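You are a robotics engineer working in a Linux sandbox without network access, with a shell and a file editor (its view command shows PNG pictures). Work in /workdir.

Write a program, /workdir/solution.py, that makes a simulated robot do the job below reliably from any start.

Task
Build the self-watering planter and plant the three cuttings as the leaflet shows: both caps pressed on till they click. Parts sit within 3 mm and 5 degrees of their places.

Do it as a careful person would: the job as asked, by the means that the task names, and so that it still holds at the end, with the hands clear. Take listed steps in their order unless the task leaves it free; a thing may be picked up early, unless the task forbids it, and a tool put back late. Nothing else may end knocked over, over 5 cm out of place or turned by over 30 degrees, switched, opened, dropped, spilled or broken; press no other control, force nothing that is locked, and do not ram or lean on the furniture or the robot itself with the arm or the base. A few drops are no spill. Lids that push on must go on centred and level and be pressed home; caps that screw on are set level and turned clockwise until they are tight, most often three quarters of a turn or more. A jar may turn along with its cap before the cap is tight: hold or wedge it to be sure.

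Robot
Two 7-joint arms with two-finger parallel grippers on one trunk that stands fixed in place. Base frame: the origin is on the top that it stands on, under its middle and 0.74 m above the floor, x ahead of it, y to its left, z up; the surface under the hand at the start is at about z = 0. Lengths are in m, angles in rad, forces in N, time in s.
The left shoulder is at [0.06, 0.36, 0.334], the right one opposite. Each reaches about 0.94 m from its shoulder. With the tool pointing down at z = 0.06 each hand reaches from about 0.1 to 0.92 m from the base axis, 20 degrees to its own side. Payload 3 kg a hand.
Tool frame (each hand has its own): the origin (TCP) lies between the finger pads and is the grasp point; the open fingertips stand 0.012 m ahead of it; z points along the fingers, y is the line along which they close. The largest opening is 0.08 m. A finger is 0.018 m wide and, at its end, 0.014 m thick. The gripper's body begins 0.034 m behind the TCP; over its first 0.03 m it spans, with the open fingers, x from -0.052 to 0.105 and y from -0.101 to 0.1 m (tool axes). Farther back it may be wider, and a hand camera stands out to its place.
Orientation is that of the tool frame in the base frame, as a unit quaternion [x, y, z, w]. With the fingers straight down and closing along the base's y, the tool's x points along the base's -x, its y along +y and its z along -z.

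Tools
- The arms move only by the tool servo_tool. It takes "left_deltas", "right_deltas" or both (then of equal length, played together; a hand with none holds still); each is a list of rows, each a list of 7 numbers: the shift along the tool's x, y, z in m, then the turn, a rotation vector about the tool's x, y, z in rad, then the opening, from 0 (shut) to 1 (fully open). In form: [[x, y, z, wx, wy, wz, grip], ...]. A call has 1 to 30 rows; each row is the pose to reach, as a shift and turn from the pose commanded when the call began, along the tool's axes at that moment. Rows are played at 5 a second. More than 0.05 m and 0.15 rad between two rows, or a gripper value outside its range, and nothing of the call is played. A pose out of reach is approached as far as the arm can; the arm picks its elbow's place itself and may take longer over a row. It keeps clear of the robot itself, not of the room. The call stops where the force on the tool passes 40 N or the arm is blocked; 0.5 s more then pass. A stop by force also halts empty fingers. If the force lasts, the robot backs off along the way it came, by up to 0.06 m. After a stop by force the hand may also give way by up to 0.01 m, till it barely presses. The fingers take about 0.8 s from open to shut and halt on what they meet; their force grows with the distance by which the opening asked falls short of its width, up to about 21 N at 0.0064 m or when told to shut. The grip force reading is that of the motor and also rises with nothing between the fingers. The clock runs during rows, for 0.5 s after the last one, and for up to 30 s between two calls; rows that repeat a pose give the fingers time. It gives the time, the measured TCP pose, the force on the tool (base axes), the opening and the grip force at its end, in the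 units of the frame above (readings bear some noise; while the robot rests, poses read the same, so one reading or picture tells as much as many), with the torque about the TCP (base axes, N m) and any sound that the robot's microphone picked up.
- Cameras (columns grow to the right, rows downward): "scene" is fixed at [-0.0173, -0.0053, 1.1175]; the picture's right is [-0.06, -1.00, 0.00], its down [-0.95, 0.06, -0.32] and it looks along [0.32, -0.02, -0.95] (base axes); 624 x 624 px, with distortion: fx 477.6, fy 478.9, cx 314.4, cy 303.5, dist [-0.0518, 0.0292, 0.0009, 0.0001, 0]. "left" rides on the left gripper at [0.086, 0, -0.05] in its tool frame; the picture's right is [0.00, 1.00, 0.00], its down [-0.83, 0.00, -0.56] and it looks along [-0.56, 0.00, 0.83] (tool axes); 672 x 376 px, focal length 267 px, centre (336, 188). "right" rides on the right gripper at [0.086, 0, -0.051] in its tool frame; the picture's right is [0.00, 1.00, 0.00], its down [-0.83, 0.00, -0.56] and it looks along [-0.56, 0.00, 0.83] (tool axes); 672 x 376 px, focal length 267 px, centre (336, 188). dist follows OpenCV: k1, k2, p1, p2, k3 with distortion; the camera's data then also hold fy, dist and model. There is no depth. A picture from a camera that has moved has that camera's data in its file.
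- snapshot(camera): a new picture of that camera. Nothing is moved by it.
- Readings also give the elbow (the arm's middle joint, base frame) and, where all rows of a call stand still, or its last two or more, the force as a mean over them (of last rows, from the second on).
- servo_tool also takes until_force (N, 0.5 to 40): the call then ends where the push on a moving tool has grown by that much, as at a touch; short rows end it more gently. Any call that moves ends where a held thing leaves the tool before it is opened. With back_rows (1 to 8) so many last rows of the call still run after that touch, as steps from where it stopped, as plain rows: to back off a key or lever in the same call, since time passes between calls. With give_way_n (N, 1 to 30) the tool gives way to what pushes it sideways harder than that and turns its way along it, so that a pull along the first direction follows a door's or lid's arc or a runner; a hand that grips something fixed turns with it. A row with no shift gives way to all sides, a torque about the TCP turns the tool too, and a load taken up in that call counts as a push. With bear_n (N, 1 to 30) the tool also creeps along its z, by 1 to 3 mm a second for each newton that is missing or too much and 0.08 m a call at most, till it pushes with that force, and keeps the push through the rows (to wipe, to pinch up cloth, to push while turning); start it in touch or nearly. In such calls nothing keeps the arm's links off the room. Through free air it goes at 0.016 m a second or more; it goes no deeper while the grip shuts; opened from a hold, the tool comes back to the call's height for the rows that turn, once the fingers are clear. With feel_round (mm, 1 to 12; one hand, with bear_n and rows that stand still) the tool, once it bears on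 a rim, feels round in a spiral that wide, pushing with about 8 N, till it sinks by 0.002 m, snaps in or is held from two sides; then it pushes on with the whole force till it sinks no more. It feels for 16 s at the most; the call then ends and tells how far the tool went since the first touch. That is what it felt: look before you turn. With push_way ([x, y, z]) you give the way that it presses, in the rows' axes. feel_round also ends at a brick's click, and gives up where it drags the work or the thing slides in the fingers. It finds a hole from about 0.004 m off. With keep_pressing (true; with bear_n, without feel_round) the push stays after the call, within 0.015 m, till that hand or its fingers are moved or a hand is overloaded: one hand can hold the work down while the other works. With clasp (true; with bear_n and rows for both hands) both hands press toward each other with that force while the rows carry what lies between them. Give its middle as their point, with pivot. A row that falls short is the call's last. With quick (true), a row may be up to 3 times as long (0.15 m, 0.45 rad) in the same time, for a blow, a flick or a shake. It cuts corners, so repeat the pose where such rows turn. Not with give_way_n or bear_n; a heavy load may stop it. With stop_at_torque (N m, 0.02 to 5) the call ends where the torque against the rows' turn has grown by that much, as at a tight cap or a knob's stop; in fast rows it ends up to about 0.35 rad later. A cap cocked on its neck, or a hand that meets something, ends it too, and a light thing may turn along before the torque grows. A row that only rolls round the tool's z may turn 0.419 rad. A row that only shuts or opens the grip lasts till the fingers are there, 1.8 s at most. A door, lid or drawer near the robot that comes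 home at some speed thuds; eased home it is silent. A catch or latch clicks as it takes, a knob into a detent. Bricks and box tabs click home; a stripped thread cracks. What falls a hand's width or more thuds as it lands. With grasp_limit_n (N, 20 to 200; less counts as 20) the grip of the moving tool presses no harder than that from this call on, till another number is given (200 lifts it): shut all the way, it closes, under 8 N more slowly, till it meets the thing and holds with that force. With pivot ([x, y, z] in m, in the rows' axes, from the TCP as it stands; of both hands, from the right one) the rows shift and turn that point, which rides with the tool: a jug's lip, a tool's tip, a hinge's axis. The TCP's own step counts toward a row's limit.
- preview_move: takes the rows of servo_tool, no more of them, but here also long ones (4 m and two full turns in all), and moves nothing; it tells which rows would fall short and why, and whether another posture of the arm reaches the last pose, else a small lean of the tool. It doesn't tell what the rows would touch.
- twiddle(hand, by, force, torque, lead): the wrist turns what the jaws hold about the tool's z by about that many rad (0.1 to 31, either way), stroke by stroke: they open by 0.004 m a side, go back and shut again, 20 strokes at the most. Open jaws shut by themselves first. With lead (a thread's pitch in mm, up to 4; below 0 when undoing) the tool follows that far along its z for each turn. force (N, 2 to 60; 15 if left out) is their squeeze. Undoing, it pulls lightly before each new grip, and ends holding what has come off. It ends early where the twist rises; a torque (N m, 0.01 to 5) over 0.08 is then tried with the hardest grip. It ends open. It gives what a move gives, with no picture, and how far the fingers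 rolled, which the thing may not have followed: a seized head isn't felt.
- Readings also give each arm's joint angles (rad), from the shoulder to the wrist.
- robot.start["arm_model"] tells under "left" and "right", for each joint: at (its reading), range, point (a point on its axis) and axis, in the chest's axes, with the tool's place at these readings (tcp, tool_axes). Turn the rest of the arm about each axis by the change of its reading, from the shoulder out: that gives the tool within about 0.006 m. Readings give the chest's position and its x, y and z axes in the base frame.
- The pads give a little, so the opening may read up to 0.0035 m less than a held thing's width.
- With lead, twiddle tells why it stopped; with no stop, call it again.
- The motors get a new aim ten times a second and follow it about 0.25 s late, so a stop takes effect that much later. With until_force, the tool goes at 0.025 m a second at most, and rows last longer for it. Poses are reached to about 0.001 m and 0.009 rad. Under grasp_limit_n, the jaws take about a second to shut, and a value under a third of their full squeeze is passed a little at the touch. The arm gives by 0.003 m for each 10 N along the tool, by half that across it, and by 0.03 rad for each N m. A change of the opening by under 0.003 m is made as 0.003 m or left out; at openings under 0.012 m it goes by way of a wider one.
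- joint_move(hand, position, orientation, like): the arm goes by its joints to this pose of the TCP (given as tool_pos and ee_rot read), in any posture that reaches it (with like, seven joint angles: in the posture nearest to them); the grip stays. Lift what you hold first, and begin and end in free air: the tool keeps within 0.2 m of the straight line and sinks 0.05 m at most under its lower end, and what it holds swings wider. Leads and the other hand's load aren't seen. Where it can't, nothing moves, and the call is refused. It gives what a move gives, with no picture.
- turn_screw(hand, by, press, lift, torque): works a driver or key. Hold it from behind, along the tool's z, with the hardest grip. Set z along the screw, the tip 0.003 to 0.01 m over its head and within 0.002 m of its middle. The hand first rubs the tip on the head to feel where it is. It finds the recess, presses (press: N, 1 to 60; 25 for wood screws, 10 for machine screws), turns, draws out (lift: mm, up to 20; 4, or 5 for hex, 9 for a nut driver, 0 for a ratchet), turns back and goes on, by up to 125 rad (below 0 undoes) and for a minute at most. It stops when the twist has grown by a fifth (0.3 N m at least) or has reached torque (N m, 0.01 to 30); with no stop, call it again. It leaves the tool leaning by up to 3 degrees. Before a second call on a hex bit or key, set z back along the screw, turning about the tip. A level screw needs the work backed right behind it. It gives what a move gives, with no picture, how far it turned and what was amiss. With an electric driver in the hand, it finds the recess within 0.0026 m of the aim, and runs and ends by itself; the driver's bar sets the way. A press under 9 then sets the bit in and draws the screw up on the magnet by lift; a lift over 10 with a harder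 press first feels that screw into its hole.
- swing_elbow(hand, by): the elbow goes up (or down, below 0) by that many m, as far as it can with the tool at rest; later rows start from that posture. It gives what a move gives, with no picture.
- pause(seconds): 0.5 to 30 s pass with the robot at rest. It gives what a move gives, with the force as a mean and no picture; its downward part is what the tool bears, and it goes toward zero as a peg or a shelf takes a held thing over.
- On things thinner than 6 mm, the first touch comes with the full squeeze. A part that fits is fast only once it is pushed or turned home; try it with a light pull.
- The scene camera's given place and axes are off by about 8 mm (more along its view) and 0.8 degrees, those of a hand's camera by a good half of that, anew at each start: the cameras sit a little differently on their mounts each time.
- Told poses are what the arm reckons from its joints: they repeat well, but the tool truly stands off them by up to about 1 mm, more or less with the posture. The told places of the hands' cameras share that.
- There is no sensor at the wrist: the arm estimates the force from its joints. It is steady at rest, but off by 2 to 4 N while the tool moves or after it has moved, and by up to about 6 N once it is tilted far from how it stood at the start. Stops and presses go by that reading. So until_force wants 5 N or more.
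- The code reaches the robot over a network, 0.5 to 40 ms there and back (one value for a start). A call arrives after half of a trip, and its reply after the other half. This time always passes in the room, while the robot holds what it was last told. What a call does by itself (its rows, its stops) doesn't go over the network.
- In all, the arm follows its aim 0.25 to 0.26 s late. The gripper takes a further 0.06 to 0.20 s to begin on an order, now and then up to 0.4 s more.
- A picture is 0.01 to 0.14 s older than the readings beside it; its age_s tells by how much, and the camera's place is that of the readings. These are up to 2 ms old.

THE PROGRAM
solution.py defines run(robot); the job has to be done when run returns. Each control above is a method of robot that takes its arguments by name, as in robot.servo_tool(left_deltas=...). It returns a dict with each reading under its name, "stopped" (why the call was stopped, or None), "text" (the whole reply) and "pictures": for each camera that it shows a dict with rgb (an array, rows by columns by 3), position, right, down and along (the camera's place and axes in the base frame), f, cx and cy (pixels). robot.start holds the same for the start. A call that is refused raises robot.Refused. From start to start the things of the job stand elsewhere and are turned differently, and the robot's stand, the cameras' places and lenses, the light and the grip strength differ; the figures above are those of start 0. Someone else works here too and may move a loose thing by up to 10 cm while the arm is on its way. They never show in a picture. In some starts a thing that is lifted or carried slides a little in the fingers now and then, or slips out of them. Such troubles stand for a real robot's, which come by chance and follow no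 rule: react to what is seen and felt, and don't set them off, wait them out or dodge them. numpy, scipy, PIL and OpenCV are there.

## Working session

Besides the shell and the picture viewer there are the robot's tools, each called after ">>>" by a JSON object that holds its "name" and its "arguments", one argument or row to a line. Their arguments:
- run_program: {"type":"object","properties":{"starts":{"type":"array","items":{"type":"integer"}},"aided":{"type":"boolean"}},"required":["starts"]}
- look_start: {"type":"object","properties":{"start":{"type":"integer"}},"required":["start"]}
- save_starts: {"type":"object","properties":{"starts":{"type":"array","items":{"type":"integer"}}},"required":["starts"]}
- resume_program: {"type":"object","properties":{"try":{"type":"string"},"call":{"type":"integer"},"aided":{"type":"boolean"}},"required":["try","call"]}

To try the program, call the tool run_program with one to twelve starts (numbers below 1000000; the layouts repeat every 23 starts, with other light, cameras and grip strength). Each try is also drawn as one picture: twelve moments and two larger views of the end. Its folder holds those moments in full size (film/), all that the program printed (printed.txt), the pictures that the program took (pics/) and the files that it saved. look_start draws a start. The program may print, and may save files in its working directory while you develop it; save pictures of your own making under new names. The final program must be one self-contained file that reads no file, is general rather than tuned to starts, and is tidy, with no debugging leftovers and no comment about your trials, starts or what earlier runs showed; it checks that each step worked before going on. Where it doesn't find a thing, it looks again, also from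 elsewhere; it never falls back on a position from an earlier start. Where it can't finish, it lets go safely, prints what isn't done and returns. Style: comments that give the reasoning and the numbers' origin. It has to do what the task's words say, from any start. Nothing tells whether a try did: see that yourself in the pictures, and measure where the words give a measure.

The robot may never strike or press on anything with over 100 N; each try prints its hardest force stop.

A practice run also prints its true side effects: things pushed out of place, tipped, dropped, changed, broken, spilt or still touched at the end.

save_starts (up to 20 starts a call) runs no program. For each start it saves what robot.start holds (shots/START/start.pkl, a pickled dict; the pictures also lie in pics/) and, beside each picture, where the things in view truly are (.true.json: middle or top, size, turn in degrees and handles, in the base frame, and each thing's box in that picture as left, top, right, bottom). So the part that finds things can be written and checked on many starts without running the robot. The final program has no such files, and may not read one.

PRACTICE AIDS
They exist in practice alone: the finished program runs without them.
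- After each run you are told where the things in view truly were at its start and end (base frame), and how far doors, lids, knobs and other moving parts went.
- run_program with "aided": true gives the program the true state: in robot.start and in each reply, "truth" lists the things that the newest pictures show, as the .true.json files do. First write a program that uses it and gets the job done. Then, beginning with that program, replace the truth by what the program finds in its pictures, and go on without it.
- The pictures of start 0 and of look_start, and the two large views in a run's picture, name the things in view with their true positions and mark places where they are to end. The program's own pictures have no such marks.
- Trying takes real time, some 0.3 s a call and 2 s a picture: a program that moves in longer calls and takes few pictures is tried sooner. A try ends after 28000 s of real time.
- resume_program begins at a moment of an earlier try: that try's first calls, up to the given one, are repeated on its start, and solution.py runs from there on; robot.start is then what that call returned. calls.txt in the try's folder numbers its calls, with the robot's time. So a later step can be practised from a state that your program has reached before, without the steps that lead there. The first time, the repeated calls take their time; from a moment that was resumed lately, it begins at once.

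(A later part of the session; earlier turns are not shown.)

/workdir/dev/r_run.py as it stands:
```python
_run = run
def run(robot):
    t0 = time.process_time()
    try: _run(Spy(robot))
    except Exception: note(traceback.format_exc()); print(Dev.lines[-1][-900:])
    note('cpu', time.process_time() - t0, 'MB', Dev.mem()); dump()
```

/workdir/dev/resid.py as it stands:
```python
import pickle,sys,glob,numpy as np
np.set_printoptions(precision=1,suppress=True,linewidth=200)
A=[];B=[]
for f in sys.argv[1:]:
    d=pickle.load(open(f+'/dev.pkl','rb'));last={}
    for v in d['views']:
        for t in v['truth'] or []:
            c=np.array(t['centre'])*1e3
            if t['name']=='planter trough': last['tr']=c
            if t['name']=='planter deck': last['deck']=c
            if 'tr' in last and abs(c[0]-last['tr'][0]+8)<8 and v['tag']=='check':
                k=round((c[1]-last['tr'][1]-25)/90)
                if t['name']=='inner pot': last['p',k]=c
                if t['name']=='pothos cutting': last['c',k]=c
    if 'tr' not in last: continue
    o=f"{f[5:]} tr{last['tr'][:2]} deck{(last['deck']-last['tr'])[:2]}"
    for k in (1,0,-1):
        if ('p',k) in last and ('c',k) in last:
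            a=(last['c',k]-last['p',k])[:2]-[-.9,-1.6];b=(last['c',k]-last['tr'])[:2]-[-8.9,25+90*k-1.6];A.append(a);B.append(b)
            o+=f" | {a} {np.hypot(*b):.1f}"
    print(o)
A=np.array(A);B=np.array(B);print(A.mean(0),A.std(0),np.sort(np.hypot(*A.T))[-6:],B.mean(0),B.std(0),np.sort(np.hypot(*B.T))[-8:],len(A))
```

```bash
cd /workdir && cat src/h_job.py
```

```text
# ----------------------------------------------------------------------------- the job

CAPS = (FILLER_CAP, GAUGE_CAP)
TOUCH = 6       # N; the force reading strays by up to 4 N while the tool moves


class Step:
    """One part's place: at this point (mm) in the frame of the thing that the step base has fitted.
    From where the part first meets its hole or neck it sinks by sink; from above all round it, by
    depth. It has gone in once it stands no more than proud over its place. A part that its hole
    does not centre may be left as far off as play."""

    def __init__(self, shape, base, at, sink=0, depth=None, proud=3, play=np.inf):
        self.shape, self.base, self.at = shape, base, np.array(at) * MM
        self.sink, self.lift = sink * MM, (depth or sink) * MM + HOVER
        self.proud, self.play = proud * MM, play * MM
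        self.thing = None

    @property
    def guide(self):
        """The thing by which the place is measured. So that the play of pot and cutting does not
        add up, a cutting goes by the deck."""
        return (self.base.base if self.shape is CUTTING else self.base).thing

    @property
    def seat(self):
        base = self.base.thing.pose if self.base.thing else self.base.seat
        return base @ pose_of(self.at)

    @property
    def place(self):
        return Place(self.seat, self.lift, self.shape.turns)

    def holds(self, thing):
        """Whether the thing is down in this place. A part that has missed its hole stands at least
        7 mm too high. Only a cutting is free to turn, and the task allows 5 degrees."""
        off = inverse(self.place.nearest(self.shape, thing.pose)) @ thing.pose
        rise = np.abs((placed(off, self.shape.corners) - self.shape.corners)[:, 2]).max()
        return bool(rise < 0.004 and np.hypot(*off[:2, 3]) < (0.01 if self.shape is DECK else 0.005)
                    and tilt_of(off) < 5 * DEG and abs(yaw_of(off)) < 3.5 * DEG)

    def miss(self, thing):
        """How far the thing's middle is off to the side."""
        return np.hypot(*(thing.middle - placed(self.seat, self.shape.middle))[:2])

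    def met_by(self, thing):
        """Whether the thing may stay as it is. A millimetre is allowed for the measurement."""
        return self.holds(thing) and self.miss(thing) < self.play + 0.001


def leaflet_steps(trough):
    """The steps in the leaflet's order. A cutting's lower leaf points to the end with the gauge.
    The deck is only 2.5 mm high at its middle when one side is caught on the rim; caps stand
    2 mm high till they click. Of the task's 3 mm, up to 1.5 go to the deck's play in the trough.
    An arch rocks by up to 2 mm for a while, and stays 4 mm off if it tips to the end of its play."""
    start = Step(TROUGH, None, (0, 0, 0))
    start.thing = trough
    deck = Step(DECK, start, (0, 0, 53), sink=7, proud=1.8)
    pots = [Step(POT, deck, (*place, -13), sink=25) for place in POT_PLACES]
    tube = Step(TUBE, deck, (*GAUGE_PLACE, -45), sink=57)
    return [*[Step(WICK, start, (*place, 8), sink=12, depth=52) for place in POT_PLACES],
            deck, Step(FILLER_CAP, deck, (*FILLER_PLACE, 14), sink=11, proud=4), *pots,
            tube, Step(FLOAT, tube, (0, 0, 4), sink=91),
            Step(GAUGE_CAP, tube, (0, 0, 87), sink=8, depth=22, proud=4),
            *[Step(ARCH, deck, (*place, 12), sink=20, play=2) for place in ARCH_PLACES],
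            *[Step(CUTTING, pot, (0, 0, 4), sink=36, play=1.2) for pot in pots]]


class Builder(Crew):
    """Carries out the steps."""

    def __init__(self, robot):
        super().__init__(robot)
        self.steps = leaflet_steps(self.trough)
        self.checked = False    # the whole planter has been looked at since the last move

    # -- handling

    def enter(self, arm, way):
        self.planner.tried.append((arm, way.goal))
        self.travel(arm, way.gate_joints, way.gate)
        arm.way = way

    def lift(self, arm):
        """Straight up to the top of the hand's way."""
        arm.move(moved(arm.aim, max(arm.way.above[2, 3] - arm.aim[2, 3], 0.001) * UP), pace=0.25)

    def leave(self, arm):
        """Up and out of the hand's way, into free air."""
        if arm.aim[2, 3] < arm.way.above[2, 3] - 0.003:
            self.lift(arm)
        way, arm.way = arm.way, None
        arm.move(way.gate, pace=0.5)

    def measure_hold(self, arm, view):
        """Fits the held thing to the view. Between the flat pads it can only slide along them, turn
        about the line along which they close and, where it is round, roll. Mostly it has not, so a
        larger slide has to fit clearly better."""
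        thing, trials = arm.load, []
        _, _, along, point = (arm.hold @ arm.grip.frame)[:3].T
        frame = view.tool @ pose_of(point) @ turn(y=np.arctan2(along[0], along[2]))
        for slide, handicap in ((0.0005, 0), (0.003, 0.08), (0.007, 0.15)):
            thing.pose = view.tool @ arm.hold
            roll = 0.015 + 12 * slide * (thing.shape is not DECK)
            spread = [slide, 0.0005, slide, 0.015, 0.01 + 15 * slide, roll]
            support, count = align(thing, [view], self.others(), spread, 0.001 + 2 * slide, frame=frame)
            change = inverse(view.tool) @ thing.pose @ inverse(arm.hold)  # DEV
            note('  hold', slide / MM, support, count, change[:3, 3] / MM, rotation_vector(change[:3, :3]) / DEG, 'err', Dev.err(thing))  # DEV
            # A few edges are soon matched by chance, so they count for less.
            trials.append((support * count / (count + 15) - handicap, inverse(view.tool) @ thing.pose))
            if trials[-1][0] > 0.75:
                break
        support, hold = max(trials, key=lambda trial: trial[0])
        arm.hold = hold if support > 0.33 else arm.hold
        thing.pose = view.tool @ arm.hold

    def pick(self, plan):
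        """Takes the thing. It is measured from three heights on the way, as it may have been moved."""
        arm, thing, way = plan.arm, plan.thing, plan.pick
        expected, views = thing.pose, []
        Dev.tag = 'pick ' + thing.shape.name  # DEV
        self.stand_aside(self.planner.other(arm), plan.aside)
        arm.set_opening(plan.grip.openings[0])
        self.enter(arm, way)
        for slide in (0.003, 0.002):
            views.append(self.look(arm))
            there = self.measure(thing, views[-1:], slide) and self.measure(thing, views, slide)
            thing.lost = not there or gap_between(thing.pose, expected)[0] > 0.012
            if any(other.lost for other in self.things):
                self.planner.tried.pop()
                raise Trouble("something is not where it was")
            arm.move(moved(thing.pose @ inverse(expected) @ way.goal, way.lift * UP))
        thing.set_here = False
        if arm.lower(way.lift, 0.004, TOUCH + 2):
            thing.sure = False
            raise Trouble(f"the fingers met something on their way to the {thing.shape.name}")
        self.measure(thing, views + [self.look(arm)], 0.001)
        # 20 N is the gentlest grip that there is; 200 lifts the limit.
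        arm.set_opening(0, grasp_limit_n=20 if thing.shape is CUTTING else 200)
        note('  width', arm.width / MM)  # DEV
        if not -0.005 < arm.width - plan.grip.width < 0.003:    # the pads give by up to 3.5 mm
            thing.sure = thing.lost     # either way it is looked for close by
            raise Trouble(f"the fingers did not close on the {thing.shape.name}")
        # Closing has drawn the grip's point into the middle between the pads.
        hold = inverse(arm.pose) @ thing.pose
        arm.hold = moved(hold, [0, -placed(hold, plan.grip.point)[1], 0])
        arm.load, arm.grip, arm.origin = thing, plan.grip, Place(thing.pose, thing.lift)
        thing.held, thing.lost = True, False
        self.lift(arm)
        Dev.tag = 'lifted ' + thing.shape.name  # DEV
        self.measure_hold(arm, self.look(arm))
        self.leave(arm)
        self.planner.tried.pop()

    def put(self, arm, way, place, step=None):
        """Sets the held thing into the place, which is the step's if there is one, and lets go."""
        thing, sink = arm.load, step.sink if step else max(place.lift - HOVER, 0.005)
        self.enter(arm, way)
        for _ in range(3):
            # The part and its place are measured in the same pictures, so that errors cancel.
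            Dev.tag = 'hover ' + thing.shape.name  # DEV
            arm.move(way.above, pace=0.5)
            for height in (sink + 0.008, sink + 0.003):
                view = self.look(arm)
                self.measure_hold(arm, view)
                if step and (step.guide.lost or not self.measure(step.guide, [view], 0.001)):
                    step.guide.lost = True
                    raise Trouble(f"the {step.guide.shape.name} is not where it was")
                goal = (step.place if step else place).nearest(thing.shape, way.goal @ arm.hold) @ inverse(arm.hold)
                if not self.planner.allows(goal, arm.grip.openings[1]):
                    raise Trouble(f"the {thing.shape.name} has slid too far in the fingers")
                arm.move(moved(goal, (arm.aim[2, 3] - goal[2, 3]) * UP), moved(goal, height * UP), pace=0.15)
            arm.snapped = False
            if self.feed(arm, goal, sink, step):
                break
            self.lift(arm)
        else:
            step.base.thing.sure = False
            raise Trouble(f"the {thing.shape.name} does not go into its place")
        thing.pose = moved(goal, (arm.pose - goal)[:3, 3] * [1, 1, 0]) @ arm.hold
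        thing.lift, thing.clicked, thing.presses = max(way.lift, PICK_LIFT), arm.snapped, 0
        arm.load, thing.held, thing.set_here = None, False, True
        self.let_go(arm, thing, step)
        for _ in range(3):
            if step and thing.sure and step.miss(thing) > step.play:
                self.centre(arm, thing, step)
        self.leave(arm)
        if step and thing.sure:
            self.planner.tried.clear()

    def let_go(self, arm, thing, step):
        """Opens the fingers, lifts them off, and looks whether the thing has stayed in its place.
        What is under strain follows one finger, so the fingers first give it just 2 mm each."""
        thing.sure = False
        arm.set_opening(arm.grip.width + 0.0042)
        arm.set_opening(arm.grip.openings[1])
        self.lift(arm)
        Dev.tag = 'left ' + thing.shape.name  # DEV
        views = [self.look(arm)]
        thing.sure = self.sits(thing, step, views) if step else self.measure(thing, views, 0.002)
        note('  TRUE', Dev.rec(thing), step and step.miss(thing) / MM)  # DEV

    def centre(self, arm, thing, step):
        """Takes the thing that the hand has just left, and sets it in the middle of its place."""
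        grasp, goal = (pose @ inverse(arm.hold) for pose in (thing.pose, step.place.nearest(thing.shape, thing.pose)))
        note('  centre', step.miss(thing) / MM)  # DEV
        thing.sure = False
        arm.move(moved(grasp, arm.way.lift * UP), pace=0.25)
        if not arm.lower(arm.way.lift, 0.004, TOUCH):
            arm.set_opening(0)
            arm.move(moved(grasp, 0.003 * UP), moved(goal, 0.003 * UP), pace=0.05)
            arm.lower(0.006, 0.001, TOUCH)
            note('  refed', (arm.pose - goal)[:3, 3] / MM, arm.force)  # DEV
            thing.pose = goal @ arm.hold
            self.let_go(arm, thing, step)

    def feed(self, arm, goal, sink, step):
        """Lowers the held thing, from just over its hole, till it bears. True if it is then home.
        Where it stops short, it stands on the rim, and the hand feels round for the hole."""
        def height():
            return arm.pose[2, 3] - goal[2, 3]

        touched = arm.lower(0.006, 0.001, TOUCH) or arm.lower(sink + 0.003, 0.0015, TOUCH)
        note('  fed', touched, (arm.pose - goal)[:3, 3] / MM, arm.force)  # DEV
        if step and height() > step.proud:
            arm.play([arm.aim] * 3, bear_n=8, feel_round=3, push_way=(-arm.aim[2, :3]).tolist())
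            note('  felt', (arm.pose - goal)[:3, 3] / MM, arm.force)  # DEV
        if not step or height() < step.proud:
            return touched or not step
        # It may have slid up between the fingers, or down.
        hold = arm.hold
        self.measure_hold(arm, self.look(arm))
        return (arm.pose @ arm.hold - goal @ hold)[2, 3] < step.proud

    def sits(self, thing, step, views):
        """Whether the views show the thing in the step's place. An arch may lean in its sockets by
        up to 3 degrees."""
        shape, others = thing.shape, self.others(thing)
        seat = step.place.nearest(thing.shape, thing.pose)  # DEV
        trials = [Thing(shape, thing.pose @ turn(x=tip * DEG)) for tip in ((0, -2.5, 2.5) if shape is ARCH else (0,))]
        if shape is CUTTING and len(views) > 1:
            spin_by_leaves(trials[0], views, others, self.planner.table)
        lean = 0.025 if shape in (ARCH, DECK) else 0.008
        spin = 0.08 if shape is CUTTING else 0.002 / shape.extent * bool(shape.turns)
        fits = [align(trial, views, others, [0.001, 0.001, 0.002, lean, lean, spin],
                      0.004 + lean * shape.height, frame=thing.pose) for trial in trials]
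        (support, count), trial = max(fits), trials[fits.index(max(fits))]
        colour = colour_shown(trial, views, others)
        note('  sits', thing.shape.name, support, count, colour, (trial.pose - seat)[:3, 3] / MM, gap_between(trial.pose, seat)[1] / DEG, 'err', Dev.err(trial))  # DEV
        if count >= 20 and not (borne_out(support, colour) and step.holds(trial)):
            return False
        thing.pose = trial.pose if count >= 20 else thing.pose
        return True

    def press(self, cap):
        """Presses the cap with the shut fingertips, harder each time, till it is heard to snap."""
        arm, way, aside = self.planner.poke(cap)
        Dev.tag = 'press ' + cap.shape.name  # DEV
        self.stand_aside(self.planner.other(arm), aside)
        arm.set_opening(0)
        self.enter(arm, way)
        before = cap.pose
        self.measure(cap, [self.look(arm)], 0.001)
        above = moved(way.above, (cap.pose - before)[:3, 3])
        arm.move(above, pace=0.3)
        arm.snapped = False
        # The arm gives 3 mm for each 10 N and stops 0.25 s late, so longer strides press harder.
        arm.lower(way.lift + 0.004, 0.002, TOUCH)
        note('  touch', (arm.pose - way.goal)[:3, 3] / MM, arm.force)  # DEV
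        for force, stride in ((15, 0.001), (25, 0.001), (35, 0.001), (40, 0.002)):
            if not arm.snapped:
                arm.lower(0.016, stride, force)
                note('  pressed', force, (arm.pose - way.goal)[:3, 3] / MM, arm.force, arm.snapped)  # DEV
                arm.move(above, pace=0.25)
        cap.clicked, cap.presses = arm.snapped, cap.presses + (not arm.snapped)
        self.leave(arm)
        if not cap.clicked:
            raise Trouble(f"the {cap.shape.name} did not click")

    # -- when something has gone wrong

    def set_aside(self, arm):
        """Puts the held thing on a free spot or back where it was. If there is no such way, it is
        lowered where it is till it bears."""
        thing = arm.load
        thing.pose = arm.pose @ arm.hold
        attitudes = [True] if thing.shape is DECK else [True] * (thing.standing and thing.shape.stands) + [False]
        places = [Place(thing.set_down(spot, upright), HOVER, 0, spot=True)
                  for upright in attitudes for spot in self.planner.free_spots(thing)]
        for place in places + [arm.origin] if thing.shape.stands else [arm.origin] + places:
            way = self.planner.way_down(arm, place)
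            if way:
                self.put(arm, way, place)
                thing.sure = thing.set_here = False     # the trouble may have come from a false idea of it
                return
        arm.way = Way(arm.aim, 0)
        with suppress(Trouble):
            arm.lower(arm.aim[2, 3], 0.004, TOUCH)
        arm.set_opening(arm.grip.openings[0])
        self.mislay(arm)

    def mislay(self, arm):
        """Notes that the hand's load has left it and lies somewhere below."""
        thing, arm.load = arm.load, None
        thing.pose = arm.pose @ arm.hold
        thing.pose = moved(thing.pose, -thing.bottom * UP)
        thing.held, thing.lost, thing.sure, thing.lift = False, True, True, PICK_LIFT

    def recover(self):
        """Brings both hands, empty, into free air."""
        for arm in self.arms:
            for _ in range(4):
                try:
                    if arm.load and arm.width < arm.grip.width - 0.005:
                        self.mislay(arm)
                    if not arm.load and arm.width > arm.opening + 0.003:      # shut on something else
                        arm.set_opening(arm.width + 0.012)
                    if arm.way:
                        self.leave(arm)
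                    if arm.load:
                        self.set_aside(arm)
                except Trouble as trouble:
                    self.report(trouble)

    def report(self, trouble):
        print(f"Trouble: {trouble}.")
        note('TROUBLE', trouble); Dev.trouble()  # DEV
        if isinstance(trouble, Slip) and trouble.arm.load:
            self.mislay(trouble.arm)

    # -- the steps

    def early_move(self):
        """Parts that stand close to the trough may be hemmed in once the planter has grown. The
        plan that takes the next such part away while that is easier; or None."""
        planter = [Thing(step.shape, step.seat) for step in self.steps]
        shapes = [step.shape for step in self.steps]
        for thing in self.things:
            beside = (np.abs(placed(inverse(self.trough.pose), thing.middle)[:2]) < [0.33, 0.21]).all()
            if beside and thing.shape.stands and not (thing.fitted or thing.shape is DECK) and thing.early_moves:
                first = shapes.index(thing.shape)
                gone = [other for other in self.things if other.shape in shapes[:first]]
                move = self.planner.early_move(thing, self.steps[first].place,
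                                               planter[:first + shapes.count(thing.shape) - 1], gone)
                thing.early_moves = thing.early_moves - 1 if move else 0
                if move:
                    return move
        return None

    def advance(self, step):
        """One move toward getting the step done; or, if a part is in its place, the step's end."""
        place = step.place
        loose = [thing for thing in self.planner.all(step.shape) if not thing.fitted]
        for thing in loose:
            if step.met_by(thing) and thing.presses < 2:
                if step.shape in CAPS and not thing.clicked:
                    self.press(thing)
                if step.shape is DECK:      # feeling for the rim may have dragged the trough along
                    self.shift(self.trough, levelled(thing.pose))
                if step.shape not in (ARCH, CUTTING):
                    thing.pose = step.seat
                step.thing, thing.fitted = thing, True
                return
        plan = (step.shape is DECK and self.early_move()) or self.planner.next_move(loose, place)
        if not plan:
            loose[0].sure = False
            raise Trouble(f"no grip is to be had on the {step.shape.name}")
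        self.checked = False
        note('PLAN', plan.thing.shape.name, plan.arm.side, plan.thing.middle / MM, 'g', plan.thing.shape.grips.index(plan.grip), Dev.pit(plan.pick), Dev.pit(plan.put), plan.cost, plan.place is place or plan.place.pose[:3, 3] / MM)  # DEV
        if step.shape is DECK and plan.place is place:
            # The deck will hide the trough, so the hand measures that from the same posture beforehand.
            Dev.tag = 'before deck'  # DEV
            self.stand_aside(self.planner.other(plan.arm), plan.aside)
            self.travel(plan.arm, plan.put.gate_joints, plan.put.gate)
            self.measure(self.trough, [self.look(plan.arm)], 0.003)
        self.pick(plan)
        self.put(plan.arm, plan.put, plan.place, step if plan.place is place else None)

    def check(self):
        """Looks at the finished planter from all sides. What does not seem to sit gets a closer look."""
        Dev.tag = 'check'  # DEV
        views = self.look_round(self.trough.middle + 0.06 * UP, 0.2, 0.25, 4)
        self.measure(self.planner.all(DECK)[0], views, 0.001)
        for step in self.steps:
            step.thing.sure = step.shape in (WICK, FLOAT) or self.sits(step.thing, step, views)     # those are covered
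        self.checked = True

    def build(self):
        self.survey()
        troubles = 0
        for _ in range(8 * len(self.steps)):
            try:
                self.update_map()
                for step in self.steps:
                    # A part that has been knocked since is set anew, unless it is latched or carries others.
                    fast = any(other.base is step and other.thing for other in self.steps)
                    if step.thing and not (step.met_by(step.thing) or fast or step.thing.clicked):
                        step.thing.fitted, step.thing = False, None
                step = next((step for step in self.steps if not step.thing), None)
                if step:
                    self.advance(step)
                elif self.checked:
                    return
                else:
                    self.check()
            except Trouble as trouble:
                troubles += 1
                if troubles > 20 or isinstance(trouble, DeadEnd):
                    raise
                self.report(trouble)
                self.recover()

    def finish(self):
        """Leaves the hands empty and clear, and tells what is not done."""
        self.recover()
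        for arm in self.arms:
            with suppress(Trouble):
                self.stand_aside(arm, self.planner.rest(arm))
        left = [step.shape.name for step in self.steps if not (step.thing and step.holds(step.thing))]
        print(f"Not done: {', '.join(left)}." if left else "The planter is built and planted.")


def run(robot):
    builder = Builder(robot)
    Dev.things = lambda: builder.things  # DEV
    try:
        builder.build()
    except (Trouble, robot.Refused) as trouble:
        builder.report(trouble)
    builder.finish()
```

```bash
cd /workdir && ./build dev/r_run.py && wc -l solution.py
```

```text
2493 solution.py
2493 solution.py
```

>>> {"name": "run_program", "arguments": {
  "starts": [62,63,64,65,66,67,68,69],
  "aided": true
}}

```text
start 62: the program ran to its end; ended at 1233 s after 800 calls; force stops 1, the hardest at 40 N; side effects: none; picture: runs/028_start62/film.png
truly, at the start (base frame, m): planter deck middle [0.418, 0.424, 0.018], turned -178.0 degrees; wick middle [0.134, 0.103, 0.018], turned 107.0 degrees; inner pot middle [0.423, 0.244, 0.02], turned 128.0 degrees; pothos cutting middle [0.507, -0.367, 0.06], turned -110.0 degrees; wick middle [0.388, -0.403, 0.018], turned 123.0 degrees; inner pot middle [0.503, -0.112, 0.02], turned 158.0 degrees; pothos cutting middle [0.566, -0.237, 0.06], turned 99.0 degrees; wick middle [0.168, 0.078, 0.018], turned -36.0 degrees; inner pot middle [0.49, 0.06, 0.02], turned 135.0 degrees; pothos cutting middle [0.338, -0.461, 0.06], turned 163.0 degrees; gauge tube middle [0.151, -0.231, 0.048], turned -94.0 degrees; gauge float middle [0.225, -0.275, 0.058], turned -90.0 degrees; cane arch middle [0.406, -0.169, 0.092], turned -90.0 degrees; cane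 arch middle [0.405, -0.294, 0.092], turned -90.0 degrees; filler cap middle [0.203, 0.406, 0.01], turned 5.0 degrees; gauge cap middle [0.152, 0.239, 0.015], turned 122.0 degrees
truly, at the end (base frame, m): planter deck middle [0.295, 0.099, 0.071], turned -90.0 degrees; inner pot middle [0.287, 0.214, 0.06], turned 63.0 degrees; pothos cutting middle [0.286, 0.122, 0.104], turned -90.0 degrees; inner pot middle [0.286, 0.034, 0.06], turned -59.0 degrees; pothos cutting middle [0.286, 0.214, 0.104], turned -90.0 degrees; inner pot middle [0.288, 0.123, 0.06], turned 45.0 degrees; pothos cutting middle [0.286, 0.031, 0.104], turned -88.0 degrees; gauge tube middle [0.267, -0.041, 0.056], turned -105.0 degrees; gauge float middle [0.267, -0.042, 0.065], turned 64.0 degrees; cane arch middle [0.341, 0.204, 0.152], turned -90.0 degrees; cane arch middle [0.341, 0.064, 0.152], turned -90.0 degrees; filler cap middle [0.323, -0.041, 0.077], turned 177.0 degrees; gauge cap middle [0.267, -0.041, 0.114], turned 18.0 degrees
The planter is built and planted.

start 63: the program ran to its end; ended at 1482 s after 935 calls; force stops 1, the hardest at 41 N; side effects: none; picture: runs/028_start63/film.png
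truly, at the start (base frame, m): planter deck middle [0.478, 0.175, 0.018], turned 4.0 degrees; wick middle [0.495, -0.199, 0.018], turned -27.0 degrees; inner pot middle [0.138, 0.0, 0.02], turned -128.0 degrees; pothos cutting middle [0.537, -0.5, 0.06], turned 146.0 degrees; wick middle [0.528, -0.172, 0.018], turned 89.0 degrees; inner pot middle [0.42, -0.162, 0.02], turned -7.0 degrees; pothos cutting middle [0.327, -0.635, 0.06], turned 171.0 degrees; wick middle [0.053, -0.482, 0.018], turned -168.0 degrees; inner pot middle [0.11, -0.16, 0.02], turned -131.0 degrees; pothos cutting middle [0.485, -0.327, 0.06], turned 29.0 degrees; gauge tube middle [0.106, -0.488, 0.048], turned 141.0 degrees; gauge float middle [0.235, -0.49, 0.058], turned -90.0 degrees; cane arch middle [0.415, -0.383, 0.092], turned -90.0 degrees; cane arch middle [0.415, -0.508, 0.092], turned -90.0 degrees; filler cap middle [0.41, 0.291, 0.01], turned 36.0 degrees; leaflet middle [0.661, -0.176, 0.133], turned -89.0 degrees
truly, at the end (base frame, m): planter deck middle [0.295, -0.101, 0.071], turned -90.0 degrees; inner pot middle [0.287, 0.014, 0.06], turned -155.0 degrees; pothos cutting middle [0.287, -0.079, 0.104], turned -89.0 degrees; inner pot middle [0.287, -0.077, 0.06], turned 61.0 degrees; pothos cutting middle [0.286, -0.168, 0.104], turned -90.0 degrees; inner pot middle [0.287, -0.167, 0.06], turned 141.0 degrees; pothos cutting middle [0.286, 0.012, 0.104], turned -89.0 degrees; gauge tube middle [0.268, -0.241, 0.056], turned 69.0 degrees; gauge float middle [0.269, -0.241, 0.065], turned -19.0 degrees; cane arch middle [0.341, 0.004, 0.152], turned 90.0 degrees; cane arch middle [0.341, -0.136, 0.152], turned -90.0 degrees; filler cap middle [0.324, -0.241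, 0.077], turned -174.0 degrees; gauge cap middle [0.268, -0.241, 0.114], turned -94.0 degrees
The planter is built and planted.

start 64: the program ran to its end; ended at 1557 s after 987 calls; force stops 0; side effects: none; picture: runs/028_start64/film.png
truly, at the start (base frame, m): planter deck middle [0.493, 0.285, 0.018], turned 177.0 degrees; wick middle [0.534, -0.333, 0.018], turned 56.0 degrees; inner pot middle [0.404, 0.132, 0.02], turned 87.0 degrees; pothos cutting middle [0.114, -0.144, 0.06], turned -138.0 degrees; wick middle [0.154, -0.504, 0.018], turned -170.0 degrees; inner pot middle [0.455, 0.029, 0.02], turned 50.0 degrees; pothos cutting middle [0.321, -0.346, 0.065], turned -5.0 degrees; wick middle [0.19, -0.259, 0.018], turned 75.0 degrees; inner pot middle [0.443, -0.088, 0.02], turned 55.0 degrees; pothos cutting middle [0.534, -0.405, 0.06], turned 139.0 degrees; gauge tube middle [0.33, -0.52, 0.048], turned -32.0 degrees; gauge float middle [0.235, -0.39, 0.058], turned -90.0 degrees; cane arch middle [0.415, -0.283, 0.092], turned -90.0 degrees; cane arch middle [0.415, -0.408, 0.092], turned -90.0 degrees; filler cap middle [0.16, 0.434, 0.01], turned 169.0 degrees; gauge cap middle [0.337, 0.401, 0.015], turned -161.0 degrees
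truly, at the end (base frame, m): planter deck middle [0.296, -0.001, 0.071], turned -90.0 degrees; inner pot middle [0.286, 0.113, 0.06], turned 104.0 degrees; pothos cutting middle [0.287, 0.111, 0.104], turned -90.0 degrees; inner pot middle [0.288, 0.023, 0.06], turned 15.0 degrees; pothos cutting middle [0.287, 0.021, 0.104], turned -90.0 degrees; inner pot middle [0.287, -0.067, 0.06], turned -9.0 degrees; pothos cutting middle [0.285, -0.069, 0.104], turned -90.0 degrees; gauge tube middle [0.268, -0.141, 0.056], turned 10.0 degrees; gauge float middle [0.268, -0.142, 0.065], turned -171.0 degrees; cane arch middle [0.341, 0.104, 0.152], turned -90.0 degrees; cane arch middle [0.342, -0.036, 0.152], turned 90.0 degrees; filler cap middle [0.324, -0.141, 0.077], turned -43.0 degrees; gauge cap middle [0.268, -0.141, 0.114], turned 50.0 degrees
Trouble: something is not where it was.
The planter is built and planted.

start 65: the program ran to its end; ended at 1469 s after 960 calls; force stops 0; side effects: none; picture: runs/028_start65/film.png
truly, at the start (base frame, m): planter deck middle [0.523, 0.326, 0.018], turned -179.0 degrees; wick middle [0.384, -0.504, 0.018], turned 26.0 degrees; inner pot middle [0.169, 0.073, 0.02], turned -121.0 degrees; pothos cutting middle [0.467, -0.055, 0.06], turned -6.0 degrees; wick middle [0.186, -0.468, 0.018], turned 157.0 degrees; inner pot middle [0.429, -0.134, 0.02], turned 47.0 degrees; pothos cutting middle [0.499, -0.354, 0.06], turned -105.0 degrees; wick middle [0.189, -0.009, 0.018], turned -52.0 degrees; inner pot middle [0.441, 0.123, 0.02], turned -118.0 degrees; pothos cutting middle [0.159, -0.224, 0.06], turned -31.0 degrees; gauge float middle [0.24, -0.382, 0.058], turned -91.0 degrees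; cane arch middle [0.421, -0.277, 0.092], turned -91.0 degrees; cane arch middle [0.42, -0.402, 0.092], turned -91.0 degrees; filler cap middle [0.068, 0.142, 0.01], turned -124.0 degrees; gauge cap middle [0.265, 0.42, 0.015], turned 165.0 degrees; leaflet middle [0.65, -0.068, 0.133], turned -88.0 degrees
truly, at the end (base frame, m): planter deck middle [0.295, -0.001, 0.071], turned -90.0 degrees; inner pot middle [0.286, 0.115, 0.06], turned -100.0 degrees; pothos cutting middle [0.285, 0.112, 0.104], turned -89.0 degrees; inner pot middle [0.288, -0.065, 0.06], turned -56.0 degrees; pothos cutting middle [0.287, -0.069, 0.104], turned -89.0 degrees; inner pot middle [0.288, 0.024, 0.06], turned -163.0 degrees; pothos cutting middle [0.288, 0.024, 0.104], turned -90.0 degrees; gauge tube middle [0.268, -0.141, 0.056], turned -38.0 degrees; gauge float middle [0.268, -0.141, 0.065], turned -95.0 degrees; cane arch middle [0.341, 0.104, 0.152], turned -90.0 degrees; cane arch middle [0.341, -0.036, 0.152], turned 90.0 degrees; filler cap middle [0.324, -0.141, 0.077], turned -71.0 degrees; gauge cap middle [0.268, -0.141, 0.114], turned -53.0 degrees
The planter is built and planted.

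start 66: the program ran to its end; ended at 1256 s after 821 calls; force stops 0; side effects: none; picture: runs/028_start66/film.png
truly, at the start (base frame, m): planter deck middle [0.343, 0.468, 0.018], turned 2.0 degrees; wick middle [0.127, 0.135, 0.018], turned 107.0 degrees; inner pot middle [0.415, 0.275, 0.02], turned 0.0 degrees; pothos cutting middle [0.499, 0.094, 0.06], turned 101.0 degrees; wick middle [0.161, -0.021, 0.018], turned -29.0 degrees; inner pot middle [0.132, 0.206, 0.02], turned 81.0 degrees; pothos cutting middle [0.526, -0.134, 0.06], turned 114.0 degrees; wick middle [0.145, 0.055, 0.018], turned 56.0 degrees; inner pot middle [0.413, 0.118, 0.02], turned 57.0 degrees; pothos cutting middle [0.3, -0.341, 0.06], turned 29.0 degrees; gauge tube middle [0.056, -0.159, 0.048], turned 121.0 degrees; gauge float middle [0.235, -0.19, 0.058], turned -90.0 degrees; cane arch middle [0.415, -0.082, 0.092], turned -90.0 degrees; cane arch middle [0.415, -0.207, 0.092], turned -90.0 degrees; filler cap middle [0.327, 0.582, 0.01], turned 28.0 degrees; gauge cap middle [0.21, 0.59, 0.015], turned -133.0 degrees
truly, at the end (base frame, m): planter deck middle [0.295, 0.201, 0.071], turned -90.0 degrees; wick middle [0.287, 0.315, 0.026], turned -58.0 degrees; inner pot middle [0.286, 0.315, 0.06], turned 28.0 degrees; pothos cutting middle [0.285, 0.315, 0.104], turned -90.0 degrees; inner pot middle [0.286, 0.225, 0.06], turned 106.0 degrees; pothos cutting middle [0.285, 0.223, 0.104], turned -89.0 degrees; inner pot middle [0.287, 0.135, 0.06], turned 12.0 degrees; pothos cutting middle [0.286, 0.133, 0.104], turned -90.0 degrees; gauge tube middle [0.268, 0.061, 0.056], turned 175.0 degrees; cane arch middle [0.341, 0.306, 0.152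], turned 90.0 degrees; cane arch middle [0.341, 0.166, 0.152], turned -90.0 degrees; filler cap middle [0.323, 0.061, 0.077], turned -95.0 degrees; gauge cap middle [0.268, 0.061, 0.114], turned -6.0 degrees
The planter is built and planted.

start 67: the program ran to its end; ended at 1394 s after 885 calls; force stops 0; side effects: none; picture: runs/028_start67/film.png
truly, at the start (base frame, m): planter deck middle [0.398, 0.198, 0.018], turned 2.0 degrees; wick middle [0.507, -0.342, 0.018], turned 92.0 degrees; inner pot middle [0.486, 0.045, 0.02], turned 18.0 degrees; pothos cutting middle [0.126, -0.068, 0.06], turned 63.0 degrees; wick middle [0.122, -0.162, 0.018], turned 164.0 degrees; inner pot middle [0.436, -0.063, 0.02], turned -170.0 degrees; pothos cutting middle [0.393, -0.234, 0.06], turned -88.0 degrees; wick middle [0.154, -0.605, 0.018], turned -163.0 degrees; inner pot middle [0.467, -0.235, 0.02], turned -91.0 degrees; pothos cutting middle [0.213, -0.552, 0.06], turned 99.0 degrees; gauge tube middle [0.092, -0.21, 0.048], turned -108.0 degrees; gauge float middle [0.249, -0.487, 0.058], turned -87.0 degrees; cane arch middle [0.423, -0.37, 0.092], turned -87.0 degrees; cane arch middle [0.43, -0.495, 0.092], turned -87.0 degrees; filler cap middle [0.113, 0.196, 0.01], turned 134.0 degrees; gauge cap middle [0.28, 0.391, 0.015], turned 112.0 degrees
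truly, at the end (base frame, m): planter deck middle [0.295, -0.101, 0.071], turned -90.0 degrees; inner pot middle [0.287, -0.076, 0.06], turned -74.0 degrees; pothos cutting middle [0.286, 0.014, 0.104], turned -90.0 degrees; wick middle [0.287, -0.165, 0.026], turned -105.0 degrees; inner pot middle [0.286, 0.014, 0.06], turned 81.0 degrees; pothos cutting middle [0.286, -0.077, 0.104], turned -90.0 degrees; inner pot middle [0.287, -0.167, 0.06], turned -17.0 degrees; pothos cutting middle [0.286, -0.167, 0.104], turned -90.0 degrees; gauge tube middle [0.267, -0.241, 0.056], turned -74.0 degrees; gauge float middle [0.267, -0.242, 0.065], turned -21.0 degrees; cane arch middle [0.341, 0.004, 0.152], turned -90.0 degrees; cane arch middle [0.341, -0.136, 0.152], turned 90.0 degrees; filler cap middle [0.324, -0.241, 0.077], turned -58.0 degrees; gauge cap middle [0.267, -0.241, 0.114], turned -29.0 degrees
The planter is built and planted.

start 68: the program ran to its end; ended at 1382 s after 870 calls; force stops 0; side effects: none; picture: runs/028_start68/film.png
truly, at the start (base frame, m): planter deck middle [0.368, 0.509, 0.018], turned -1.0 degrees; wick middle [0.412, 0.086, 0.018], turned -64.0 degrees; inner pot middle [0.46, 0.357, 0.02], turned 175.0 degrees; pothos cutting middle [0.594, -0.086, 0.06], turned -25.0 degrees; wick middle [0.331, -0.011, 0.006], turned 10.0 degrees; inner pot middle [0.447, 0.269, 0.02], turned -39.0 degrees; pothos cutting middle [0.198, -0.271, 0.06], turned -78.0 degrees; wick middle [0.33, -0.07, 0.023], turned 140.0 degrees; inner pot middle [0.464, 0.173, 0.02], turned 59.0 degrees; pothos cutting middle [0.147, -0.007, 0.06], turned 125.0 degrees; gauge tube middle [0.069, -0.111, 0.048], turned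 -108.0 degrees; gauge float middle [0.237, -0.21, 0.058], turned -90.0 degrees; cane arch middle [0.417, -0.103, 0.092], turned -90.0 degrees; cane arch middle [0.417, -0.228, 0.092], turned -90.0 degrees; filler cap middle [0.376, 0.682, 0.01], turned 25.0 degrees; gauge cap middle [0.318, 0.724, 0.015], turned 105.0 degrees
truly, at the end (base frame, m): planter deck middle [0.295, 0.201, 0.071], turned -90.0 degrees; inner pot middle [0.287, 0.135, 0.06], turned -129.0 degrees; pothos cutting middle [0.286, 0.224, 0.104], turned -90.0 degrees; inner pot middle [0.288, 0.316, 0.06], turned 115.0 degrees; pothos cutting middle [0.286, 0.134, 0.104], turned -90.0 degrees; inner pot middle [0.287, 0.225, 0.06], turned 158.0 degrees; pothos cutting middle [0.285, 0.315, 0.104], turned -90.0 degrees; gauge tube middle [0.268, 0.06, 0.056], turned 137.0 degrees; gauge float middle [0.267, 0.06, 0.065], turned 2.0 degrees; cane arch middle [0.341, 0.305, 0.152], turned 90.0 degrees; cane arch middle [0.341, 0.166, 0.152], turned -90.0 degrees; filler cap middle [0.324, 0.061, 0.077], turned -142.0 degrees; gauge cap middle [0.267, 0.061, 0.115], turned -95.0 degrees
The planter is built and planted.

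start 69: the program ran to its end; ended at 1176 s after 749 calls; force stops 1, the hardest at 43 N; side effects: none; picture: runs/028_start69/film.png
truly, at the start (base frame, m): planter deck middle [0.385, 0.39, 0.018], turned 0.0 degrees; wick middle [0.535, -0.271, 0.018], turned -102.0 degrees; inner pot middle [0.413, 0.265, 0.02], turned 162.0 degrees; pothos cutting middle [0.297, -0.449, 0.06], turned -25.0 degrees; wick middle [0.136, 0.099, 0.018], turned 10.0 degrees; inner pot middle [0.461, 0.163, 0.02], turned -11.0 degrees; wick middle [0.504, -0.218, 0.018], turned -107.0 degrees; inner pot middle [0.426, -0.023, 0.02], turned 39.0 degrees; pothos cutting middle [0.581, -0.32, 0.06], turned -90.0 degrees; gauge tube middle [0.5, -0.167, 0.048], turned 111.0 degrees; gauge float middle [0.235, -0.29, 0.058], turned -90.0 degrees; cane arch middle [0.415, -0.182, 0.092], turned -90.0 degrees; cane arch middle [0.415, -0.307, 0.092], turned -90.0 degrees; gauge cap middle [0.396, 0.52, 0.015], turned 97.0 degrees; leaflet middle [0.65, -0.008, 0.133], turned -95.0 degrees; planter trough middle [0.295, 0.1, 0.03], turned -90.0 degrees
truly, at the end (base frame, m): planter deck middle [0.294, 0.1, 0.071], turned -90.0 degrees; inner pot middle [0.287, 0.216, 0.06], turned 136.0 degrees; pothos cutting middle [0.285, 0.033, 0.104], turned -90.0 degrees; inner pot middle [0.287, 0.125, 0.06], turned -52.0 degrees; pothos cutting middle [0.285, 0.214, 0.104], turned -90.0 degrees; wick middle [0.286, 0.035, 0.026], turned -6.0 degrees; inner pot middle [0.287, 0.034, 0.06], turned 103.0 degrees; pothos cutting middle [0.285, 0.123, 0.104], turned -89.0 degrees; gauge tube middle [0.266, -0.04, 0.056], turned 161.0 degrees; gauge float middle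 [0.266, -0.04, 0.065], turned -74.0 degrees; cane arch middle [0.341, 0.205, 0.152], turned -90.0 degrees; cane arch middle [0.34, 0.065, 0.152], turned -90.0 degrees; filler cap middle [0.322, -0.04, 0.077], turned -17.0 degrees; gauge cap middle [0.266, -0.04, 0.114], turned -84.0 degrees
The planter is built and planted.
```

```bash
cd /workdir && export OMP_NUM_THREADS=1; for s in 62 63 64 65 66 67 68 69; do echo "== $s"; grep "centre\|refed\|TROUBLE\|STOP\|SHORT" runs/028_start$s/log.txt | cut -c1-200; done; ./py dev/resid.py runs/028_start* | tail -40
```

```text
== 62
[698s #480] STOP servo_tool stopped in row 3 (left hand): it sank and bears again, or is held from two sides; the commanded pose is now the measured one
== 63
[319s #227] STOP servo_tool stopped in row 3 (right hand): it sank and bears again, or is held from two sides; the commanded pose is now the measured one
[363s #256] STOP servo_tool stopped in row 3 (right hand): it sank and bears again, or is held from two sides; the commanded pose is now the measured one
[605s #394] STOP servo_tool stopped in row 3 (left hand): it sank and bears again, or is held from two sides; the commanded pose is now the measured one
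[652s #427] STOP servo_tool stopped in row 3 (left hand): it sank and bears again, or is held from two sides; the commanded pose is now the measured one
[1104s #704]   centre 2.30
[1114s #709]   refed [-1.1 -0.7 -0.9] [ 1.5 -2.1  5.4]
[1161s #742]   centre 3.71
[1171s #747]   refed [ 0.2 -1.3 -1.1] [ 0.6 -0.1  4. ]
[1226s #782]   centre 1.93
[1236s #787]   refed [0.  0.1 1. ] [ 1.  -2.4  0.2]
[1292s #822]   centre 1.44
[1302s #827]   refed [ 0.1  0.2 -1.2] [0.6 0.7 0.1]
[1308s #831]   centre 1.95
[1318s #836]   refed [ 0.3 -0.4 -0.8] [ 0.3 -0.6 -0.3]
[1324s #840]   centre 1.90
[1334s #845]   refed [0.  0.1 0.2] [ 1.   0.1 -0.4]
[1390s #880]   centre 1.80
[1400s #885]   refed [ 0.3 -0.4  0.4] [ 0.8 -1.8  0.4]
[1406s #889]   centre 2.22
[1416s #894]   refed [-0.3 -0.4  0.2] [-1.9 -1.3 -0.7]
[1422s #898]   centre 1.82
[1432s #903]   refed [-0.3  0.1  1.1] [ 0.9 -1.8  0.1]
== 64
[327s #231] STOP servo_tool stopped in row 3 (left hand): it sank and bears again, or is held from two sides; the commanded pose is now the measured one
[577s #364] STOP servo_tool stopped in row 3 (left hand): it sank and bears again, or is held from two sides; the commanded pose is now the measured one
[625s #393] TROUBLE something is not where it was
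[1033s #658] STOP servo_tool stopped in row 3 (right hand): it sank and bears again, or is held from two sides; the commanded pose is now the measured one
[1084s #691]   centre 2.31
[1095s #696]   refed [-1.1  0.  -0.5] [1.6 1.9 1.2]
[1101s #700]   centre 2.19
[1112s #705]   refed [ 0.2 -0.3  0.2] [1.6 2.5 0.1]
[1118s #709]   centre 1.75
[1128s #714]   refed [-0.2 -0.2 -0.1] [1.7 1.9 0.5]
[1174s #745]   centre 2.42
[1184s #750]   refed [ 0.1 -0.5 -0.5] [ 1.   2.7 -0.1]
[1329s #848]   centre 1.50
[1340s #853]   refed [-0.  -0.2  0.3] [ 0.2  2.1 -1.6]
[1346s #857]   centre 1.59
[1356s #862]   refed [-0.2  0.  -0.3] [ 1.1  1.4 -2.3]
[1362s #866]   centre 1.39
[1372s #871]   refed [-0.7 -0.3  0.4] [ 1.5  0.5 -2. ]
[1428s #907]   centre 2.17
[1438s #912]   refed [-0.1 -0.3  0.4] [ 0.9  1.5 -1.1]
[1444s #916]   centre 1.95
[1455s #921]   refed [0.8 0.3 0.1] [ 0.6  1.2 -0.9]
[1461s #925]   centre 2.09
[1472s #930]   refed [-0.6  0.1 -0.1] [ 1.7  1.2 -0.9]
== 65
[1362s #892]   centre 1.28
[1372s #897]   refed [0.3 0.5 0.2] [-0.3  1.1 -0.6]
== 66
[1161s #755]   centre 1.40
[1170s #760]   refed [-0.1 -0.5 -0.2] [-1.5 -2.  -0.4]
== 67
[427s #285] STOP servo_tool stopped in row 3 (left hand): it sank and bears again, or is held from two sides; the commanded pose is now the measured one
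[887s #565] STOP servo_tool stopped in row 3 (left hand): it sank and bears again, or is held from two sides; the commanded pose is now the measured one
[1001s #642]   centre 2.32
[1011s #647]   refed [-0.3  0.  -0.6] [1.2 1.1 0.1]
[1109s #713]   centre 1.93
[1119s #718]   refed [0.1 0.6 0.3] [-0.1  0.7  1.4]
[1268s #810]   centre 1.70
[1278s #815]   refed [0.1 0.1 0.4] [-0.5  0.6  1.7]
[1339s #851]   centre 1.58
[1349s #856]   refed [0.4 0.2 0.3] [ 0.7  1.8 -0.1]
== 68
[1071s #678]   centre 2.29
[1081s #683]   refed [ 0.3  0.  -0.3] [1.8 0.  0.1]
[1324s #833]   centre 2.23
[1334s #838]   refed [-0.4 -0.1  0.7] [-0.8 -1.7  0.2]
== 69
[486s #319] STOP servo_tool stopped in row 3 (left hand): it sank and bears again, or is held from two sides; the commanded pose is now the measured one
[534s #351] STOP servo_tool stopped in row 3 (right hand): it sank and bears again, or is held from two sides; the commanded pose is now the measured one
028_start63 tr[ 295. -100.] deck[ 0. -1.] | [-0.1 -0.4] 1.4 | [ 0.9 -0.4] 2.6 | [-0.1  0.6] 1.4
028_start65 tr[295.   0.] deck[ 0. -1.] | [-0.1 -1.4] 1.8 | [0.9 1.6] 2.0 | [-0.1 -2.4] 2.6
028_start68 tr[295. 200.] deck[0. 1.] | [-2.1  0.6] 1.9 | [-0.1  0.6] 0.6 | [-0.1  0.6] 0.6
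028_start69 tr[295. 100.] deck[-1.  0.] | [-1.1 -0.4] 1.3 | [-1.1 -0.4] 1.2 | [-1.1  0.6] 1.2
[-0.4 -0.1] [0.8 1. ] [1.2 1.3 1.4 1.8 2.2 2.4] [-0.2 -0.5] [1.  1.3] [1.3 1.4 1.4 1.8 1.9 2.  2.6 2.6] 12
```

```bash
cd /workdir && for s in 62 63 69; do echo "== $s"; grep -n "pressed\|touch " runs/028_start$s/log.txt | cut -c1-200; grep -n -i "40 N\|4[0-9] N\|passed" runs/028_start$s/calls.txt | cut -c1-250 | head; done; cat dev/resid.py
```

```text
== 62
234:[513s #360]   touch [ 0.3 -0.6  2.1] [ 0.1 -0.9  0. ]
235:[515s #361]   pressed 15 [ 0.6 -1.2  2.2] [0.3 0.3 0. ] False
237:[520s #363]   pressed 25 [ 0.5 -0.6  1.2] [ 0.2 -0.9 -0.7] True
378:[923s #602]   touch [ 0.2 -0.9 -0.3] [ 0.3 -0.3  1.3]
379:[925s #603]   pressed 15 [-0.1 -0.9 -0.3] [-1.  -0.8  1.4] False
380:[930s #605]   pressed 25 [-0.2 -0.9 -0.9] [-0.2  0.5 13.7] False
382:[935s #607]   pressed 35 [ 0.8 -0.7 -1.9] [-0.5  3.6 23.2] True
== 63
295:[670s #438]   touch [ 0.1 -0.2  0.6] [-0.4 -1.4  0.1]
296:[672s #439]   pressed 15 [ 0.2 -0.9  0.4] [-1.  -1.   0.9] False
297:[677s #441]   pressed 25 [0.5 0.  0.5] [-3.5  4.5 12.4] False
298:[682s #443]   pressed 35 [ 0.4 -0.1  0.2] [-4.4  6.8 23.8] False
300:[685s #445]   pressed 40 [-0.2  0.2 -0.6] [-2.4 -0.2  2.5] True
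427:[1038s #663]   touch [ 0.9 -1.2 -0.3] [-1.  -0.5  0.6]
428:[1041s #664]   pressed 15 [ 0.9 -2.2 -0.6] [-1.5 -1.   2.7] False
429:[1046s #666]   pressed 25 [-0.3 -0.7 -1. ] [-0.3  0.8 11.6] False
430:[1051s #668]   pressed 35 [-0.3 -1.8 -1.5] [-0.8  0.3 17.6] False
432:[1054s #670]   pressed 40 [-0.  -1.4 -2.3] [-1.6 -0.3 25.8] True
== 69
238:[557s #365]   touch [-0.8 -1.4  1.3] [-1.4 -2.2  1.7]
239:[559s #366]   pressed 15 [-0.8 -1.7  1.2] [-0.8 -0.2  2.2] False
241:[564s #368]   pressed 25 [-0.9 -1.6 -0.2] [-3.5  1.6 15.7] True
356:[860s #560]   touch [1.4 1.8 3.6] [0.8 1.9 1.3]
357:[863s #561]   pressed 15 [2.2 2.1 3.5] [-1.   3.5  1.9] False
358:[867s #563]   pressed 25 [2.4 2.1 2.7] [-1.2 -0.2 20.7] False
360:[872s #565]   pressed 35 [1.6 2.3 2.3] [1.1 1.9 3.8] True
import pickle,sys,glob,numpy as np
np.set_printoptions(precision=1,suppress=True,linewidth=200)
A=[];B=[]
for f in sys.argv[1:]:
    d=pickle.load(open(f+'/dev.pkl','rb'));last={}
    for v in d['views']:
        for t in v['truth'] or []:
            c=np.array(t['centre'])*1e3
            if t['name']=='planter trough': last['tr']=c
            if t['name']=='planter deck': last['deck']=c
            if 'tr' in last and abs(c[0]-last['tr'][0]+8)<8 and v['tag']=='check':
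                k=round((c[1]-last['tr'][1]-25)/90)
                if t['name']=='inner pot': last['p',k]=c
                if t['name']=='pothos cutting': last['c',k]=c
    if 'tr' not in last: continue
    o=f"{f[5:]} tr{last['tr'][:2]} deck{(last['deck']-last['tr'])[:2]}"
    for k in (1,0,-1):
        if ('p',k) in last and ('c',k) in last:
            a=(last['c',k]-last['p',k])[:2]-[-.9,-1.6];b=(last['c',k]-last['tr'])[:2]-[-8.9,25+90*k-1.6];A.append(a);B.append(b)
            o+=f" | {a} {np.hypot(*b):.1f}"
    print(o)
A=np.array(A);B=np.array(B);print(A.mean(0),A.std(0),np.sort(np.hypot(*A.T))[-6:],B.mean(0),B.std(0),np.sort(np.hypot(*B.T))[-8:],len(A))
```

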